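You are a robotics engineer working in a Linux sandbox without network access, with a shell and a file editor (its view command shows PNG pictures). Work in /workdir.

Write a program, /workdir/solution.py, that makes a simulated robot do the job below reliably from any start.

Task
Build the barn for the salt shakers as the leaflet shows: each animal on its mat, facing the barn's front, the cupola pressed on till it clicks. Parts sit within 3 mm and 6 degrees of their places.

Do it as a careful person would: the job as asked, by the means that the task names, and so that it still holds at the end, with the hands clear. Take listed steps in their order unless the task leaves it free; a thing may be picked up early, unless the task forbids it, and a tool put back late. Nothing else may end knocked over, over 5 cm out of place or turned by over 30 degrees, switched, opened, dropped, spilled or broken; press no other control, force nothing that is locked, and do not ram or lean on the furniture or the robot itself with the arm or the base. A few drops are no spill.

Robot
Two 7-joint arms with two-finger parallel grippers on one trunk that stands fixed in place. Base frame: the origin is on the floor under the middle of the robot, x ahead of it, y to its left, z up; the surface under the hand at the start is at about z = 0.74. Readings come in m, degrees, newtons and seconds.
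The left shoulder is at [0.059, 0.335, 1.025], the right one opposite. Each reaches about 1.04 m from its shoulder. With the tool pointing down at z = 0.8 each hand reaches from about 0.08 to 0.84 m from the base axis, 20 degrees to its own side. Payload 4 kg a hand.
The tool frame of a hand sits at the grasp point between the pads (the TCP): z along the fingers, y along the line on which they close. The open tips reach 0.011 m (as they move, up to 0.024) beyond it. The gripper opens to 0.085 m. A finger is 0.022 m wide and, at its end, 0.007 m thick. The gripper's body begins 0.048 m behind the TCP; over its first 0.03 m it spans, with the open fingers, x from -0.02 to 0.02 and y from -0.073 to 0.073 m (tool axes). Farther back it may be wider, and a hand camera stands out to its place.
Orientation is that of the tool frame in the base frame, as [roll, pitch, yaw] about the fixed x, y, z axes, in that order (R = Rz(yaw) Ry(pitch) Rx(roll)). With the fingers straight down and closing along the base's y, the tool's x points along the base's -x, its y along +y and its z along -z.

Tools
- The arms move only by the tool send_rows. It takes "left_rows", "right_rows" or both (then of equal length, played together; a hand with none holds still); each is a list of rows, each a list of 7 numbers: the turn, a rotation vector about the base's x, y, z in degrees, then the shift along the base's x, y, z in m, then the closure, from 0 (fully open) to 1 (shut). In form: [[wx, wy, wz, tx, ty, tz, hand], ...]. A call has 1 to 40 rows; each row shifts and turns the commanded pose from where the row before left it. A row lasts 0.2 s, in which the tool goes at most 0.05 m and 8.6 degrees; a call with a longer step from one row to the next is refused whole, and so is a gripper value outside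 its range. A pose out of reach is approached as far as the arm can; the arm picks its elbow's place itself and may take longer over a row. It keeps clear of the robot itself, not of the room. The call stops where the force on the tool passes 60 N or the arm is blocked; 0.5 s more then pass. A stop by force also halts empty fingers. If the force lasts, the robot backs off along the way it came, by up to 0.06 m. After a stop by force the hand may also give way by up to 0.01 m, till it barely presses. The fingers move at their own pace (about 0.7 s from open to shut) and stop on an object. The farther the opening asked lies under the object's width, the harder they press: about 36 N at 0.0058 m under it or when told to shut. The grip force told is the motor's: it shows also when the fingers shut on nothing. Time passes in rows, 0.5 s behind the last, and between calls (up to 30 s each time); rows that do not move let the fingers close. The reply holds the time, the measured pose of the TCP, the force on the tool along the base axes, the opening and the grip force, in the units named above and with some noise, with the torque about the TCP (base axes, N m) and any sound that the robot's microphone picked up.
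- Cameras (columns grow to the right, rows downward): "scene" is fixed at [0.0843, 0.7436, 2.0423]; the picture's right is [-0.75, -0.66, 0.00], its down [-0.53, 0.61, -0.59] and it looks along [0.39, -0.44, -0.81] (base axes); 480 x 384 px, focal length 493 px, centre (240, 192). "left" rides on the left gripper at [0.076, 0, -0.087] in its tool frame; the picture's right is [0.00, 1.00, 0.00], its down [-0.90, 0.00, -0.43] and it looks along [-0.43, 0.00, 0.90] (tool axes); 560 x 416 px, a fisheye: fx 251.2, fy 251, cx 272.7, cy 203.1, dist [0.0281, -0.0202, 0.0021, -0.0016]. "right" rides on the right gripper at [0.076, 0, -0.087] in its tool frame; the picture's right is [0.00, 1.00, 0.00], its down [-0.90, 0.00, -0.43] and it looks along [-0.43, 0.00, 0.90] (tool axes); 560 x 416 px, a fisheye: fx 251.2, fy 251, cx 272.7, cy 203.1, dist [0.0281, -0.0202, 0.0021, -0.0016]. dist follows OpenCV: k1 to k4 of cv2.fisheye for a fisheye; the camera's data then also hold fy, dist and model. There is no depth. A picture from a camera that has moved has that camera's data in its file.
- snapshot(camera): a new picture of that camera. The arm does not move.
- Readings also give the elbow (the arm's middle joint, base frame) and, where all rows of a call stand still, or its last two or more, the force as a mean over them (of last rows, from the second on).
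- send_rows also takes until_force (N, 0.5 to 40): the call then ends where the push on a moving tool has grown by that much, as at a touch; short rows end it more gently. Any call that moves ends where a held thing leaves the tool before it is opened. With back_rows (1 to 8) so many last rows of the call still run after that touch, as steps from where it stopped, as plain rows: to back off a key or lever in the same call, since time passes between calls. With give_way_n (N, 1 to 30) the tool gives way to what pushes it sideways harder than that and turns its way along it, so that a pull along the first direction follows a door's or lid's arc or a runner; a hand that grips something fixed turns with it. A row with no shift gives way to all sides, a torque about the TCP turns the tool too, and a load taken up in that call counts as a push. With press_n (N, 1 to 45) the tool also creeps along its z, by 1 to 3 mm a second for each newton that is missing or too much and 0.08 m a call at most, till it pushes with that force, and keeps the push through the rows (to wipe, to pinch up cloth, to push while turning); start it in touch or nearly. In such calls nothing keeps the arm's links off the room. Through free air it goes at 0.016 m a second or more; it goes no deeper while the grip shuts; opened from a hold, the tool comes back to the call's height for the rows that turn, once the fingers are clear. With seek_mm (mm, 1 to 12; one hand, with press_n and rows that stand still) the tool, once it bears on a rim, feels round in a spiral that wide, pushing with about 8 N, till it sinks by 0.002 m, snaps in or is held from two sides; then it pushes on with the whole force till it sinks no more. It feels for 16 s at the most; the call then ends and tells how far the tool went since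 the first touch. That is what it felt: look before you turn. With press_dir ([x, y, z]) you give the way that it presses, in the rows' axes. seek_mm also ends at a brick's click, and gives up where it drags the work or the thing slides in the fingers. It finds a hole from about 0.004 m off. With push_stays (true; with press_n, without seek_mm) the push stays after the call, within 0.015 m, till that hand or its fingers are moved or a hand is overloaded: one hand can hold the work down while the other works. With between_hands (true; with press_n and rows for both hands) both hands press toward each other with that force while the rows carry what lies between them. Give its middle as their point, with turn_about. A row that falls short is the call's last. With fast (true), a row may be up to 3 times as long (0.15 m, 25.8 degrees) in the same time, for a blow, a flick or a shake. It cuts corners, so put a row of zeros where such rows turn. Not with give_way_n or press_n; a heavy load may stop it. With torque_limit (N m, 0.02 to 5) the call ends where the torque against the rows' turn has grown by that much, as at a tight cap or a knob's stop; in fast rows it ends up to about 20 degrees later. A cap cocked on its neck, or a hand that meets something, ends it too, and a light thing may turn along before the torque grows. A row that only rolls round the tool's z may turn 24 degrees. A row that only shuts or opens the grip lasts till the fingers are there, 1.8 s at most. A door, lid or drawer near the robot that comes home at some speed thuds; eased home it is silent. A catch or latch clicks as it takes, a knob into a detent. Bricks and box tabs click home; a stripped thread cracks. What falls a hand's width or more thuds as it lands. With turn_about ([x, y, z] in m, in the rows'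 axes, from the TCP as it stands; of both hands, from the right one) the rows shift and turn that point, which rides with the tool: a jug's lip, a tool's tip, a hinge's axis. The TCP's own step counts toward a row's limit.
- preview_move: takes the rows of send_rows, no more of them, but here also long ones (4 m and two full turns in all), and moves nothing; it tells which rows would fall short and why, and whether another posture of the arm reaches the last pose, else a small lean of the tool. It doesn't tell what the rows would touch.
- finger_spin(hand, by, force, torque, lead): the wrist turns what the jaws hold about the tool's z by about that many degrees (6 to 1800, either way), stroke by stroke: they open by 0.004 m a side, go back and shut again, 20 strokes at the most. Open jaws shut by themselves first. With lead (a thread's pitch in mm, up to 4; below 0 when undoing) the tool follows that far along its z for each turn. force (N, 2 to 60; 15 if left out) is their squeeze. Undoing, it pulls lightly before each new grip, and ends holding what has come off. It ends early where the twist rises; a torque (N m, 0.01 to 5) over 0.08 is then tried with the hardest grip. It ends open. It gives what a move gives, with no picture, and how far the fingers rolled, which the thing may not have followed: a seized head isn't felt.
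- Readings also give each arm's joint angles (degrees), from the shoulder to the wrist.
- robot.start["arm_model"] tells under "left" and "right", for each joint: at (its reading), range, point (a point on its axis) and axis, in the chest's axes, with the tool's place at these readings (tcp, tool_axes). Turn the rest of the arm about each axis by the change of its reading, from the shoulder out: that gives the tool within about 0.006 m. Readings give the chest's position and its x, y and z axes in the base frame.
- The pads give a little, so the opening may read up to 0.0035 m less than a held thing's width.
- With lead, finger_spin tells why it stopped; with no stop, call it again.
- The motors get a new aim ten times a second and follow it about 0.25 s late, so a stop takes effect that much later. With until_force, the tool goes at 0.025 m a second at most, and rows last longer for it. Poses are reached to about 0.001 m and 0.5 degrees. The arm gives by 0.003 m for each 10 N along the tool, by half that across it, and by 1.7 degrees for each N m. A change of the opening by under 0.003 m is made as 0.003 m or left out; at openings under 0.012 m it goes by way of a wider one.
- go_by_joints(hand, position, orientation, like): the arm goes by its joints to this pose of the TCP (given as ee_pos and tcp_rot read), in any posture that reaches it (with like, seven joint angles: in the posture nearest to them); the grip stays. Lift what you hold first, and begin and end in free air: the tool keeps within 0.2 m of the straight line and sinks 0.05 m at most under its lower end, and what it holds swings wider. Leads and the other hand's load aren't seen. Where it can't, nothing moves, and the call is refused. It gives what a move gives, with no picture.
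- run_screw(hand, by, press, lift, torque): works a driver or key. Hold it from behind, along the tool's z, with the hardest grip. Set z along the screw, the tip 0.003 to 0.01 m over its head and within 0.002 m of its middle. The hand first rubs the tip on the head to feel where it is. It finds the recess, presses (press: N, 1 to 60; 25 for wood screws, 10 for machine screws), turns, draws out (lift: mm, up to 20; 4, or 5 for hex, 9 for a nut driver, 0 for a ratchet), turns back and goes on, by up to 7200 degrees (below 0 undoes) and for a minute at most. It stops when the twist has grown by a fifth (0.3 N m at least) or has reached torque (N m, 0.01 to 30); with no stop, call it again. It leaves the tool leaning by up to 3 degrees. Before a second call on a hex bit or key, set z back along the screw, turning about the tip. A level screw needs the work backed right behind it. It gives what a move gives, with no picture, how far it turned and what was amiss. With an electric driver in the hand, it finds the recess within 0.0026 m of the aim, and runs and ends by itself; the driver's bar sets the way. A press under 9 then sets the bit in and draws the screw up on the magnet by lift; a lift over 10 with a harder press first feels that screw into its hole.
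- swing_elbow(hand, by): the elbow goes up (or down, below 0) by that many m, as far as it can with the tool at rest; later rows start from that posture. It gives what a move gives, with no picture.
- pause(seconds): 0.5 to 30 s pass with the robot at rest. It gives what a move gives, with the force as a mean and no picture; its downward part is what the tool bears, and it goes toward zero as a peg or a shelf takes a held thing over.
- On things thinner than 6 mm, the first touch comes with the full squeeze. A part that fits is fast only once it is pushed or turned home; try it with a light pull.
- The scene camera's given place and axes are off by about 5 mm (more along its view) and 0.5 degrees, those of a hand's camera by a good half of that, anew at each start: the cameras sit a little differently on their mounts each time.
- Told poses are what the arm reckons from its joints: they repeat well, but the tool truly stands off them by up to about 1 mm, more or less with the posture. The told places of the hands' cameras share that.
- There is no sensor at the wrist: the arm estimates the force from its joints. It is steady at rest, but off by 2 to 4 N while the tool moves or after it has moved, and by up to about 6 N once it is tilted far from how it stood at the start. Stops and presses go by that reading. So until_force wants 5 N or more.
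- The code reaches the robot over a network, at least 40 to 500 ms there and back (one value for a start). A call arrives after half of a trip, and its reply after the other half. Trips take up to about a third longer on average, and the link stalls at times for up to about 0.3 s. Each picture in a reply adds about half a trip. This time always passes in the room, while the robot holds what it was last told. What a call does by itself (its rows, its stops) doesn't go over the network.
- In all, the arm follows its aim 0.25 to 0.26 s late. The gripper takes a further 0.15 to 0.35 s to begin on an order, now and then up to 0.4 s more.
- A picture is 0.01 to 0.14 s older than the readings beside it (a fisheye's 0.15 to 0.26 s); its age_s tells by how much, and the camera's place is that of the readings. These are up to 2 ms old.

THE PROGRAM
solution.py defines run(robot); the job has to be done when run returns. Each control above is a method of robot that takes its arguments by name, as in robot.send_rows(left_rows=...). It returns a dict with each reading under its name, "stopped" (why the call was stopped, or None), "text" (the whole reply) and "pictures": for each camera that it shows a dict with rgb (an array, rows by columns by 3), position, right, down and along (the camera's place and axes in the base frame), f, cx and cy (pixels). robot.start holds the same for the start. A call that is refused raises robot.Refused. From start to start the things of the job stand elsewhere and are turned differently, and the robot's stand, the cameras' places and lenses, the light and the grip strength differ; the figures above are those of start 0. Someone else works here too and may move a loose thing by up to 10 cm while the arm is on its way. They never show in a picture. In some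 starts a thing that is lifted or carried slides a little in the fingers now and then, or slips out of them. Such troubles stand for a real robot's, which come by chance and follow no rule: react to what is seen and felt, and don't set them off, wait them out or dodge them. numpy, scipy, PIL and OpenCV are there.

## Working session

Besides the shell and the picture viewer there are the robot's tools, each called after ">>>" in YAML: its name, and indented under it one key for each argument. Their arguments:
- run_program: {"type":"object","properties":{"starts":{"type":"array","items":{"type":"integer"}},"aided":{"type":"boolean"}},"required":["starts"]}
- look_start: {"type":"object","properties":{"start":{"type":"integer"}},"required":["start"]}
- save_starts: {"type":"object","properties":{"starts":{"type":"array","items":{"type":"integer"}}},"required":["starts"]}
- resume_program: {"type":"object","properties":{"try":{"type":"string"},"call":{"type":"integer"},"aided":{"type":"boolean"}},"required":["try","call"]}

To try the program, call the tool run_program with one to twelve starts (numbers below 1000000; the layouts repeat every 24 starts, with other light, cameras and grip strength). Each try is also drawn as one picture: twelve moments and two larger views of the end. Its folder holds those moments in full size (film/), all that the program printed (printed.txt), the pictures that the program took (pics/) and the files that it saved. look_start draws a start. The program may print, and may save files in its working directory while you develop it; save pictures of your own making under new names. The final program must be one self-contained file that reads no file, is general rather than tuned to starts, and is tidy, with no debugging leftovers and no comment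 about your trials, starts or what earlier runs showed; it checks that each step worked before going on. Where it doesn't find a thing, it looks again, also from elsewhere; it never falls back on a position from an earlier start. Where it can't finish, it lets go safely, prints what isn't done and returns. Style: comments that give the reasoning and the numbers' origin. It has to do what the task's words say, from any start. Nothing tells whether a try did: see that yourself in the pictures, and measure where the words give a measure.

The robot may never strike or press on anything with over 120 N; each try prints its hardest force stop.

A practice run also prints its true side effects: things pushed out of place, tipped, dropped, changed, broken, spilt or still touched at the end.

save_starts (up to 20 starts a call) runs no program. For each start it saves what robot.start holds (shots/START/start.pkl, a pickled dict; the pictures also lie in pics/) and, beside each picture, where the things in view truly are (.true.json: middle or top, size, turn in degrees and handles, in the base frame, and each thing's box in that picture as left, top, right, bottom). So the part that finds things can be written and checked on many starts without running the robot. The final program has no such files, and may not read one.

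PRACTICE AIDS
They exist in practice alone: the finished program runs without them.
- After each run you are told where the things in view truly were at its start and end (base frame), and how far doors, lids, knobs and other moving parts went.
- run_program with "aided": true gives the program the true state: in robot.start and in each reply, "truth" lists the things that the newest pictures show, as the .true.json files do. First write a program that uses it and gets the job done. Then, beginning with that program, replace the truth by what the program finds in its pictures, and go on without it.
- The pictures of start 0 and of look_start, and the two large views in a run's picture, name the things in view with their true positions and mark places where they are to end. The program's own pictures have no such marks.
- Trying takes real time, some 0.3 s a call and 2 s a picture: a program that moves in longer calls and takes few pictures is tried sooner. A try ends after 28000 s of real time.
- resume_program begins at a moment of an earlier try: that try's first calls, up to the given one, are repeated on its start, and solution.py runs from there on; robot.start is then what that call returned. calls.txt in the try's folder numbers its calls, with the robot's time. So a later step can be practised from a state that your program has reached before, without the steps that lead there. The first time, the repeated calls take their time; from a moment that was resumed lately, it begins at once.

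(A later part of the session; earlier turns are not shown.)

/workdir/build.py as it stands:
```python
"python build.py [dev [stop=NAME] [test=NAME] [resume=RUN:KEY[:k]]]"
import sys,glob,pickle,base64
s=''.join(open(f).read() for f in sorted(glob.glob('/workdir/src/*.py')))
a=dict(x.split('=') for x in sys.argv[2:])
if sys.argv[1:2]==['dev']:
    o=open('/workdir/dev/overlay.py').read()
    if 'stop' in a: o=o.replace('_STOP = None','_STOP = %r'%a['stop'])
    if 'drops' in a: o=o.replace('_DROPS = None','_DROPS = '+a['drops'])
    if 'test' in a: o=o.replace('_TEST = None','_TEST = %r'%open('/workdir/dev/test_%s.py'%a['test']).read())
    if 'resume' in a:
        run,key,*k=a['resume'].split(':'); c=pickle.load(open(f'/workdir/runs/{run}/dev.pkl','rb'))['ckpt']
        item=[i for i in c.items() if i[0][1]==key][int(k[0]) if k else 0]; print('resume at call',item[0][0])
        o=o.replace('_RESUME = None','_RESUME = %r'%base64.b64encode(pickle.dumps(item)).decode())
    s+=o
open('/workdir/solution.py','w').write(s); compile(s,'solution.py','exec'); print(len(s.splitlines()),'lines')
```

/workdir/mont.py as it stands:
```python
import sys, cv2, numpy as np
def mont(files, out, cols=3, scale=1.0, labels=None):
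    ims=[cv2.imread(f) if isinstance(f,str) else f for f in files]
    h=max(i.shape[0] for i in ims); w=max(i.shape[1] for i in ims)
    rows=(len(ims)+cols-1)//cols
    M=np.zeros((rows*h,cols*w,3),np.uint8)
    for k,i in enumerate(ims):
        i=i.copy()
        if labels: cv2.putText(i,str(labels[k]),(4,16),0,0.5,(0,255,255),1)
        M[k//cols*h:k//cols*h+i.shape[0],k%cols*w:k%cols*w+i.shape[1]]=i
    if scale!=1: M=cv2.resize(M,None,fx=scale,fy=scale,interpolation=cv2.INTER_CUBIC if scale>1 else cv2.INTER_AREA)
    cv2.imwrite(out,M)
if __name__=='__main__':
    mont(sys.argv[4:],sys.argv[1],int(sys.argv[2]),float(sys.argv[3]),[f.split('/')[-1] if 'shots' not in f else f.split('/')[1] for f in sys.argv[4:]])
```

```bash
cd /workdir && cat dev/overlay.py && cat dev/lab.py && cat dev/brief.py
```

```text
# ---- development overlay ----
import pickle, base64, traceback, time as _time
np.set_printoptions(precision=1, suppress=True, linewidth=250)
_D = dict(n=0, t=0.0, truth={}, events=[], ckpt={}, f=None, b=None, pres=[])
def _log(*a):
    print('%4d %6.1f' % (_D['n'], _D['t']), *a, file=_D['f'], flush=True)
def _six(T): return np.r_[T[:3, 3], Rotation.from_matrix(T[:3, :3]).as_rotvec(degrees=True)]
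def _xyy(T): return np.array([*T[:3, 3], heading(T)])
class _Spy:
    def __init__(s, r): s._r = r; s.start = r.start; s.Refused = r.Refused
    def __getattr__(s, k):
        f = getattr(s._r, k)
        def g(**a):
            try: r = f(**a)
            except s._r.Refused as e: _D['n'] += 1; _log('REFUSED', k, e); raise
            _D['n'] += 1; _D['t'] = r.get('time', _D['t'])
            for t in r.get('truth') or []: _D['truth'].setdefault(t['name'], []).append((_D['n'], np.array(t['centre']) * 1000, t.get('yaw')))
            if k == 'snapshot': r['pictures'][a['camera']]['n'] = (_D['n'], a['camera']); return r
            h = 'left' if 'left_rows' in a or a.get('hand') == 'left' else 'right'
            extra = [l for l in r['text'].splitlines() if not l.startswith(('left_', 'right_', 'time', 'chest')) and l.strip() and 'joints allow' not in l]
            _log('   .', h[0], k if k != 'send_rows' else len(a[h + '_rows']), {x: y for x, y in a.items() if x in ('until_force', 'press_n', 'seek_mm')} or '', np.array(r[h + '_ee_pos']) * 1000,
                 'F', np.array(r[h + '_ft_force']), 'w%.1f' % (r[h + '_width'] * 1000), 'q', np.round(r[h + '_joint angles']).astype(int), ' | '.join(extra)[:300])
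            return r
        return g
def _wrap(cls, name, after=None, before=None):
    old = getattr(cls, name)
    def new(self, *a, **k):
        c = before(self, *a, **k) if before else None
        try: r = old(self, *a, **k)
        except Setback as e: _log('!!', name, e); raise
        if after: after(self, r, c, *a, **k)
        return r
    setattr(cls, name, new)
_presence = presence
def presence(*a, **k):
    p = _presence(*a, **k); _D['pres'].append(p); return p
_hp = Hand.picture
def _picture(self, shot=None):
    shot = shot or self.snapshot(); p = _hp(self, shot); p.n = shot[0].get('n'); o = _D['b'].other(self)
    p.meta = (p.n, p.camera, shot[1], self.width, o.pose, o.width); return p
Hand.picture = _picture
def _event(kind, name, T, pictures, **more):
    b = _D['b']; _D['events'].append(dict(kind=kind, name=name, T=T, n=_D['n'], pics=[p.meta for p in pictures], poses=dict(b.scene.poses), supports=dict(b.scene.supports), loads=[(h.load, h.pose @ h.held) for h in b.hands if h.load], **more))
def _refit(s, r, T0, name, pictures, *a, **k):
    _log('refit', name, r, 'p%.2f' % _D['pres'][-1], 'moved', _xyy(inv(T0) @ s.poses[name]), 'at', _xyy(s.poses[name])); _event('refit', name, T0, pictures)
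_wrap(Scene, 'refit', _refit, lambda s, name, *a, **k: s.poses[name])
_wrap(Scene, 'shows', lambda s, r, c, name, *a: _log('shows', name, r, 'p%.2f' % _D['pres'][-1]))
def _search(s, r, c, name, pictures, centre, reach, *a):
    _log('search', name, a, 'p%.2f' % r[0], None if r[1] is None else (_xyy(r[1]), r[1][2, :3]), 'cpu %.0f' % (_time.process_time() - c)); _event('search', name, r[1], pictures)
for _m in ('search', 'search_fallen'): _wrap(Scene, _m, _search, lambda *a: _time.process_time())
_wrap(Scene, 'take_stock', None, lambda s, name, pictures, reach: _event('stock', name, s.poses[name], pictures))
def _measure(s, r, c, name, guesses, pictures, support, *a):
    r = r[1]
    rel = _six(inv(s.scene.poses['base'] @ STEPS[name].places[0]) @ r) if support else ''
    _log('measure', name, 'views', [p.n[0] for p in pictures], 'p%.2f' % _D['pres'][-1], 'shift', _six(inv(guesses[0]) @ r), 'rel', rel); _event('measure', name, r, pictures)
_wrap(Looker, 'measure', _measure, lambda s, name, guesses, pictures, *a: _event('guess', name, guesses[0], pictures))
_wrap(Handler, 'lower', lambda s, r, c, h, tool, *a: _log('lower', r, 'above %.1f' % (h.pose - tool)[2, 3]))
def _grip(s, name, where, hand, grasp, way):
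    _log('GRIP', name, hand.side, 'tip', apply(grasp.tool, (0, 0, tip_reach(grasp.width))), 'w %.1f' % grasp.width, 'lean %.0f' % angle((where() @ grasp.tool)[:3, 2], (0, 0, -1)), 'open %.0f margin %.1f' % way[:2])
_wrap(Handler, 'grip', None, _grip)
_wrap(Handler, 'plan', lambda s, r, c, name, goals: _log('plan', name, r and ('%.1f' % r.cost, r.hand.side, r.then and r.meeting[:3, 3]), 'cpu %.0f' % (_time.process_time() - c)), lambda *a: _time.process_time())
_wrap(Handler, 'recover', None, lambda s, e: (_log('!!!!! RECOVER', s.job, e), _checkpoint(s, 'recover', e)))
def _state(b):
    hands = [{k: tuple(v) if k == 'grasp' and v else v for k, v in h.__dict__.items() if k not in ('link', 'arm')} for h in b.hands]
    return dict(scene=b.scene.__dict__, hands=hands, own={k: v for k, v in b.__dict__.items() if k not in ('link', 'hands', 'scene', 'errand') and not callable(v)}, clicks=b.link.clicks)
def _save():
    pickle.dump({k: _D[k] for k in ('truth', 'events', 'ckpt')}, open('dev.pkl', 'wb'))
def _checkpoint(s, key, e=None):
    st = _state(s)
    if isinstance(e, Missing): st['missing'] = (e.name, e.last)
    _D['ckpt'].setdefault((_D['n'], key), pickle.dumps(st)); _save()
def _job(title):
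    def before(s, *a):
        key = a[0] if a else title
        if not (a and key in s.scene.poses and s.in_place(key)):
            if key == _STOP: raise SystemExit
            _checkpoint(s, key); _log('=====', key)
    return before
_DROPS = None
_send = Hand.send
def _dropping(self, path, **o):
    if self.load and _D.get('drop') is not None and 'press_n' not in o and not _D['b'].other(self).load:
        d = np.cumsum([apart(A, B)[0] for A, B in zip([self.aim, *path], path)])
        if d[-1] > _D['drop']:
            k = int(np.argmax(d > _D['drop'])); _D['drop'] = None; _log('DROP', self.load, 'at', (path[k] @ self.held)[:3, 3])
            if k > 30: _send(self, path[:k - 10]); path, k = path[k - 10:], 10
            part = (path + [path[-1]] * 3)[:k + 3]; wide = max(0, 1 - (self.width + 12) / OPEN)
            rows = [[*turn_between(A, B), *(B[:3, 3] - A[:3, 3]) / 1000, 1 if i < k else wide] for i, (A, B) in enumerate(zip([self.aim, *part], part))]
            for r in (rows, [[0] * 6 + [1]]): self.link.call('send_rows', **{self.side + '_rows': np.array(r, float).tolist()})
            self.aim = self.pose; self.check_load(part); raise Setback('drop failed')
        _D['drop'] -= d[-1]
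    return _send(self, path, **o)
Hand.send = _dropping
def _arm_drop(s, r, c, name, *a):
    _D['drop'] = None
    if _DROPS and name not in _D['seen'] and _D['rng'].random() < _DROPS.get(name, _DROPS.get('*', 0)): _D['drop'] = _D['rng'].uniform(10, 480)
    _D['seen'].add(name)
_wrap(Handler, 'take', _arm_drop)
_RESUME = None
_STOP = None
_TEST = None
def run(robot):
    _D['f'] = open('log.txt', 'w'); t0 = _time.process_time()
    b = _D['b'] = Builder(_Spy(robot)); _D['seen'] = set(); _D['rng'] = np.random.default_rng(int(sum(p['rgb'].sum() for p in robot.start.get('pictures', {}).values())))
    for m in ('lay_base', 'fit_in', 'click_on'): _wrap(Builder, m, None, _job(m))
    if _RESUME:
        (n, key), blob = pickle.loads(base64.b64decode(_RESUME)); st = pickle.loads(blob); _D['n'] = n
        b.scene.__dict__.update(st['scene']); b.__dict__.update(st['own']); b.link.clicks = st['clicks']
        for h, d in zip(b.hands, st['hands']): h.__dict__.update(d); h.grasp = h.grasp and Grasp(*h.grasp)
        if 'left_ee_pos' not in robot.start: b.link.call('pause', seconds=0.5)
        if 'missing' in st:
            def first():
                del b.assemble; raise Missing(st['missing'][0], 'resumed', st['missing'][1])
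            b.assemble = first
    if _TEST: exec(_TEST, globals() | dict(b=b))
    try: b.build()
    except SystemExit: pass
    except Exception: print(traceback.format_exc()[-600:]); _log(traceback.format_exc())
    _save(); print('calls', _D['n'], 't %.0f' % _D['t'], 'cpu %.0f' % (_time.process_time() - t0))
"dev helpers on top of the src pieces"
import glob,pickle,json,sys,time,os
os.environ.setdefault('OMP_NUM_THREADS','1'); os.environ.setdefault('OPENBLAS_NUM_THREADS','1')
sys.path.insert(0,'/workdir')
for _f in sorted(glob.glob('/workdir/src/*.py')): exec(compile(open(_f).read(),_f,'exec'))
from mont import mont
np.set_printoptions(precision=2,suppress=True,linewidth=200)
def told_cam(c):
    R=np.array([c['right'],c['down'],c['along']]).T; U,_,V=np.linalg.svd(R)
    return frame(np.array(c['position'])*1000,U@V)
def d6(d): return frame(d[:3],spin(np.array(d[3:6],float)))
def to6(T): return np.r_[T[:3,3],Rotation.from_matrix(T[:3,:3]).as_rotvec(degrees=True)]
def survey_pics(n): return pickle.load(open(glob.glob(f'/workdir/runs/00[89]_start{n}/shots.pkl')[0],'rb'))
def shots(r): return pickle.load(open(f'/workdir/runs/{r}/shots.pkl','rb'))
def xyy(T): return np.array([*T[:3,3],heading(T)])
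def view_of(pic,target,half,n):
    o=pic.camera[:3,3]; d=norm(target-o); p=2*half/d/n
    return View(aimed(o,np.array(target,float)),p,-p*(n-1)/2,-p*(n-1)/2,n,n)
def outline(view,things):
    col,near,own=draw(view,things)
    l=np.log(col+10); e=np.zeros(near.shape,bool)
    e[:,1:]|=(np.abs(l[:,1:]-l[:,:-1]).max(2)>0.07)|(np.abs(near[:,1:]-near[:,:-1])>0.02*near[:,1:]); e[1:]|=(np.abs(l[1:]-l[:-1]).max(2)>0.07)|(np.abs(near[1:]-near[:-1])>0.02*near[1:])
    return e,col
def overlay(pic,things,target,half,n=300,gamma=0.8,view=None,both=False,alpha=0.6):
    v=view or view_of(pic,target,half,n); rgb,_=v.take(pic); im=np.clip(255*(np.maximum(rgb,0)/255)**gamma,0,255)
    e,col=outline(v,things+pic.riders); raw=im.copy(); im[e]=im[e]*(1-alpha)+alpha*np.array([0,255,255])
    if both: im=np.vstack([raw,np.clip(255*(col/255)**gamma,0,255),im]) if both==2 else np.vstack([raw,im])
    return np.uint8(im[...,::-1])
def shape_fit(build,p0,sig,views,iters=6,times=2,verbose=True,step=None,blur=1.15,freeze=None):
    """build(p,k) -> (things, others, picture) for view k. views: list of View. sig: prior sd per parameter"""
    p=np.array(p0,float); sig=np.array(sig,float); free=np.flatnonzero(sig)
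    step=np.minimum(sig*0.3,np.where(sig>=8,2.0,0.3)) if step is None else np.array(step,float)
    def rend(p,k,full=False):
        th,ot,pic,v=build(p,k,views[k]); col,near,own=draw(v.finer(times),th+ot)
        e=edges(cv2.resize(col,(v.width,v.height),interpolation=cv2.INTER_AREA),blur)
        if not full: return e
        own=cv2.resize(own,(v.width,v.height),interpolation=cv2.INTER_NEAREST_EXACT); near=cv2.resize(near,(v.width,v.height),interpolation=cv2.INTER_NEAREST_EXACT)
        mine=(own>=0)&(own<len(th)); rgb,inside=v.take(pic); sp=cv2.dilate(near*mine,np.ones((7,7),np.uint8))
        return e,edges(rgb,0.8),(sp>0)&~grown(~inside|((near*~mine>1.04*sp)&(sp>0)),3)
    for it in range(iters):
        H=np.zeros((len(free),)*2); g=np.zeros(len(free)); S=np.zeros(3)
        for k in range(len(views)):
            e,s,m=rend(p,k,True); B=lambda a:cv2.GaussianBlur(a,(0,0),2.5)
            es,ee,ss=B((e*s).sum(2)),B((e*e).sum(2)),B((s*s).sum(2))
            gain=np.clip(es/(ee+0.02),0,1.3); w=1/(0.1+np.maximum(ss-gain*es,0)); m&=ee>0.05
            gw=(gain*np.sqrt(w))[m][:,None]; r=((s-gain[...,None]*e)[m]*np.sqrt(w[m])[:,None]).ravel()
            S+=[(e*s)[m].sum(),(e*e)[m].sum(),(s*s)[m].sum()]
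            J=np.zeros((len(free),len(r)),np.float32)
            for j,i in enumerate(free):
                if freeze and freeze(i,k): continue
                a=p.copy(); a[i]+=step[i]; b=p.copy(); b[i]-=step[i]
                J[j]=((rend(a,k)-rend(b,k))[m]*gw).ravel()/(2*step[i])
            H+=J@J.T; g+=J@r
        H=H/60+np.diag(1/sig[free]**2); g=g/60-(p-p0)[free]/sig[free]**2
        d=np.linalg.solve(H,g); d=np.clip(d*1.2,-4*step[free],4*step[free]); p[free]+=d
        if verbose: print(it,'score %.3f'%(S[0]/np.sqrt(S[1]*S[2])),'max step %.2f'%np.abs(d/step[free]).max(),flush=True)
    sd=np.zeros(len(p)); sd[free]=np.sqrt(np.diag(np.linalg.inv(H)))
    return p,sd
I4=np.eye(4); DOWN=pose(pitch=180)
CAL=pickle.load(open('/workdir/dev/calib.pkl','rb'))
CAL[(15,'right')]=np.load('/workdir/dev/c15r.npy')[:6]
def mk(c,n,blur=0.8):
    T=told_cam(c); w=c.get('width',0.0852)*1000; w=OPEN if w>84 else round(w)
    return Picture(c,T@d6(CAL[(n,c['hand'])]),[(gripper(w),T@inv(MOUNT))],blur)
def truth(S):
    o={}
    for c in S:
        for t in c.get('truth') or []:
            if t not in o.setdefault(t['name'],[]): o[t['name']].append(t)
    return o
def tpose(t,z): return pose(t['centre'][0]*1000,t['centre'][1]*1000,z,t['yaw'])
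import re
class Snip:
    "source with «value» or «value|sd» marks; the snippet must set PARTS=[(shape,pose)..]"
    def __init__(s,src):
        s.bits=re.split('«(.*?)»',src); m=[b.split('|') for b in s.bits[1::2]]
        s.p=np.array([float(a[0]) for a in m]); s.sig=np.array([float(a[1]) if len(a)>1 else 2. for a in m]); s.cache={}
    def text(s,p,nd=None,marks=False):
        b=list(s.bits)
        f=lambda v:repr(float(v)) if nd is None else ('%g'%(round(v,nd)+0))
        b[1::2]=[('«%s|%g»'%(f(v),g) if marks else f(v)) for v,g in zip(p,s.sig)]
        return ''.join(b)
    def make(s,p=None):
        p=s.p if p is None else p; k=p.tobytes()
        if k not in s.cache:
            if len(s.cache)>400: s.cache.clear()
            env=dict(globals()); exec(s.text(p),env); s.cache[k]=env['PARTS']
        return s.cache[k]
def snip_fit(sn,pics,poses,views,others=None,iters=4,times=2,blur=1.1):
    def build(p,k,v): return [(s,poses[k]@q) for s,q in sn.make(p)],(others[k] if others else [])+pics[k].riders,pics[k],v
    sn.p,sd=shape_fit(build,sn.p,sn.sig,views,iters=iters,times=times,blur=blur); return sd
def auto_view(pic,parts,T,c=1): return Match(pic,[(s,T@q) for s,q in parts],[],c).view
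def colours(pics,things_k,views):
    "median seen colour for each drawn colour, relative to the table/ref"
    acc={}
    for p,th,v in zip(pics,things_k,views):
        col,near,own=draw(v,th+p.riders); flat=draw(v,[(Shape(*s.solids,shaded=False),T) for s,T in th]+p.riders)[0]; rgb,ins=v.take(p)
        key=(flat@[65536,256,1]).astype(int)
        for k in np.unique(key):
            m=cv2.erode(np.uint8((key==k)&ins),np.ones((2,2),np.uint8))>0
            if m.sum()>3: acc.setdefault(k,[]).append(rgb[m]/(col[m]/flat[m]))
    return {(k>>16,(k>>8)&255,k&255):np.median(np.concatenate(v),0) for k,v in acc.items()}
def model_fit(name,pics,T0,rounds=2,freedom=(30,30,1,.5,.5,30),iters=2,times=1,others=None,joint=False,show=None):
    sn=Snip(open(f'/workdir/dev/s_{name}.txt').read())
    for r in range(rounds):
        if joint: poses=[fit(sn.make(),T0,pics,others or [],freedom=freedom).pose]*len(pics)
        else: poses=[fit(sn.make(),T0,[p],others or [],freedom=freedom).pose for p in pics]
        views=[auto_view(p,sn.make(),T) for p,T in zip(pics,poses)]
        sd=snip_fit(sn,pics,poses,views,others=[others]*len(pics) if others else None,iters=iters,times=times)
    print(sn.text(sn.p,1)); print(sd); print(np.mean([xyy(T) for T in poses],0),np.std([xyy(T) for T in poses],0))
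    open(f'/workdir/dev/s_{name}.out','w').write(sn.text(sn.p,2,True))
    th=[[(s,T@q) for s,q in sn.make()]+(others or []) for T in poses]
    c=colours(pics,th,views)
    for k,v in c.items(): print(tuple(map(int,k)),v.round())
    return sn,poses,th
def pix_ray(p,u,v):
    L=p.lens; x=(u+.5-L['cx'])/L['f']; y=(v+.5-L['cy'])/L['fy']; td=math.hypot(x,y); t=td
    for _ in range(8): t=td/np.polyval([*L['dist'][::-1],1],t*t)
    return p.camera[:3,:3]@[math.sin(t)*x/td,math.sin(t)*y/td,math.cos(t)]
def triang(obs):
    A=np.zeros((3,3)); b=np.zeros(3)
    for p,u,v in obs: d=pix_ray(p,u,v); P=np.eye(3)-np.outer(d,d); A+=P; b+=P@p.camera[:3,3]
    return np.linalg.solve(A,b)
def planar(p,T,w,h,res=0.25,step=10):
    "picture of the x-z plane of T"
    u=(np.arange(int(w/res))+.5)*res-w/2; v=h-(np.arange(int(h/res))+.5)*res
    P=np.dstack(np.broadcast_arrays(u[None],0*u[None],v[:,None])); U,V,ins=p.pixels(apply(inv(p.camera)@T,P))
    im=np.uint8(np.clip(255*(np.maximum(cv2.remap(p.rgb,U,V,cv2.INTER_CUBIC),0)/255)**.8,0,255))[...,::-1].copy()
    for x in range(-int(w/2/step)*step,int(w/2)+1,step):
        for z in range(0,h,step): cv2.drawMarker(im,(int((x+w/2)/res),int((h-z)/res)),(255,255,0),cv2.MARKER_CROSS,5 if x%50 or z%50 else 13,1)
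    return im
def layout(n):
    o=pickle.load(open(f'/workdir/dev/layouts/{n}.pkl','rb'))
    if n==2: o['vane']=pose(721,290,746.2,-114)@pose(0,8,roll=100)
    if n in(3,4,8,16): del o['leaflet']
    o['loft'][2,3]=740+LOFT_THICK
    for k,v in RACK_PLACES.items(): o[k]=o['rack']@pose(*v)
    return o
def topmap(o,res=4,extra=()):
    H=20000; v=View(frame((650,0,740+H),np.array([[0,-1,0],[-1,0,0],[0,0,-1.]])),res/H,-700/H,-450/H,int(1400/res),int(900/res))
    im=np.uint8(np.clip(draw(v,[(SHAPES[k],T) for k,T in o.items()]+list(extra))[0][...,::-1],0,255)).copy()
    px=lambda x,y:(int((700-y)/res),int((1100-x)/res))
    for s in(1,-1): cv2.circle(im,px(59,335*s),int(720/res),(255,0,0),1)
    for x in range(300,1100,100): cv2.line(im,px(x,10),px(x,-10),(0,0,0),1+(x==500))
    return im
def mosaic(pics,res=4,z=740):
    X,Y=np.meshgrid(1250-res*np.arange(int(1150/res)),850-res*np.arange(int(1700/res)),indexing='ij'); P=np.dstack([X,Y,0*X+z]); out=np.zeros((*X.shape,3),np.float32); best=np.full(X.shape,1e9)
    for p in pics:
        L=apply(inv(p.camera),P); u,v,ins=p.pixels(L); d=np.linalg.norm(L,axis=2)+400*((v>225)&(abs(u-273)>40)|(v>330)); m=ins&(d<best)
        out[m]=cv2.remap(p.rgb,u,v,cv2.INTER_LINEAR)[m]; best[m]=d[m]
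    im=np.uint8(np.clip(out[...,::-1],0,255)).copy()
    for x in range(200,1300,100):
        for y in range(-800,900,100): cv2.circle(im,(int((850-y)/res),int((1250-x)/res)),1+(x==500 or y==0),(255,255,0),-1)
    return im
def devrun(r): return pickle.load(open(f'/workdir/runs/{r}/dev.pkl','rb'))
def load_pic(r,meta):
    (n,side),cam,tool,w,op,ow=meta; f=picfile(r,n); assert side in f
    d=json.load(open(f[:-3]+'json')); d['rgb']=cv2.imread(f)[...,::-1]
    p=Picture(d,cam,[(gripper(round(w)),tool),(gripper(round(ow)),op),(WRIST,op)]); p.n=(n,side); return p
def event(r,kind,name,k=0):
    e=[e for e in devrun(r)['events'] if e['kind']==kind and e['name']==name][k]
    sc=Scene(); sc.poses,sc.supports=e['poses'],e['supports']
    return e,sc,[load_pic(r,m) for m in e['pics']]

def picfile(r,n):
    calls=[int(l.split()[0]) for l in open(f'/workdir/runs/{r}/calls.txt') if 'snapshot' in l]
    fs=sorted((f for f in glob.glob(f'/workdir/runs/{r}/pics/*.png') if '/000_' not in f),key=lambda f:int(os.path.basename(f).split('_')[0]))
    return dict(zip(calls[::-1],fs[::-1]))[n]
def run_fit(src,names,runs,kinds=('measure',),maxpics=16,rounds=2,iters=2,freedom=(2,2,2,1.5,1.5,1.5),pick=None):
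    "refit a shape's parameters on the pictures of measure events"
    sn=Snip(src); pics=[];poses=[];others=[]
    for r in runs:
        for e in devrun(r)['events']:
            if e['kind'] in kinds and e['name'] in names and (pick is None or pick(e)):
                sc=Scene(); sc.poses,sc.supports=e['poses'],e['supports']
                for m in e['pics']: pics.append(load_pic(r,m)); poses.append(e['T']); others.append(sc.things([e['name']]))
    idx=np.linspace(0,len(pics)-1,min(maxpics,len(pics))).round().astype(int); pics,poses,others=([a[i] for i in idx] for a in (pics,poses,others))
    for _ in range(rounds):
        poses=[fit(sn.make(),T,[p],o,freedom=freedom,levels=(3,1.7,1)).pose for p,T,o in zip(pics,poses,others)]
        views=[auto_view(p,sn.make(),T) for p,T in zip(pics,poses)]
        sd=snip_fit(sn,pics,poses,views,others=others,iters=iters,times=1)
    print(sn.text(sn.p,1)); print(sd)
    return sn,pics,poses,others
def ev(r,n,kind,k=0):
    e=[e for e in devrun(r)['events'] if e['n']==n and e['kind']==kind][k]
    sc=Scene(); sc.poses,sc.supports=e['poses'],e['supports']
    return e,sc,[load_pic(r,m) for m in e['pics']]
def pairs(P,things,c,half=50,n=210,gain=1.3):
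    ims=[]
    for p in P:
        f=n/2/half*norm(c-p.camera[:3,3]); v=View(aimed(p.camera[:3,3],c),1/f,-n/2/f,-n/2/f,n,n)
        ims.append(np.vstack([v.take(p)[0]*gain,draw(v,things+p.riders)[0]]))
    return np.uint8(np.clip(np.hstack(ims)[...,::-1],0,255))
"python dev/brief.py RUN... : setbacks with context, low presences, final errors"
import sys,re,glob
for r in sys.argv[1:]:
  for d in sorted(glob.glob(f'/workdir/runs/{r}*')):
    L=[l.rstrip() for l in open(d+'/log.txt') if '   . ' not in l]; print('#####',d.split('/')[-1],L[-1][:12]); job=''
    for i,l in enumerate(L):
        if '=====' in l: job=l.split('===== ')[1]
        if 'RECOVER' in l:
            j=i
            while '!!' in L[j]: j-=1
            print('  ',L[j][:130]); print(l[:150])
```

```bash
cd /workdir && python build.py dev
```

```text
2511 lines
```

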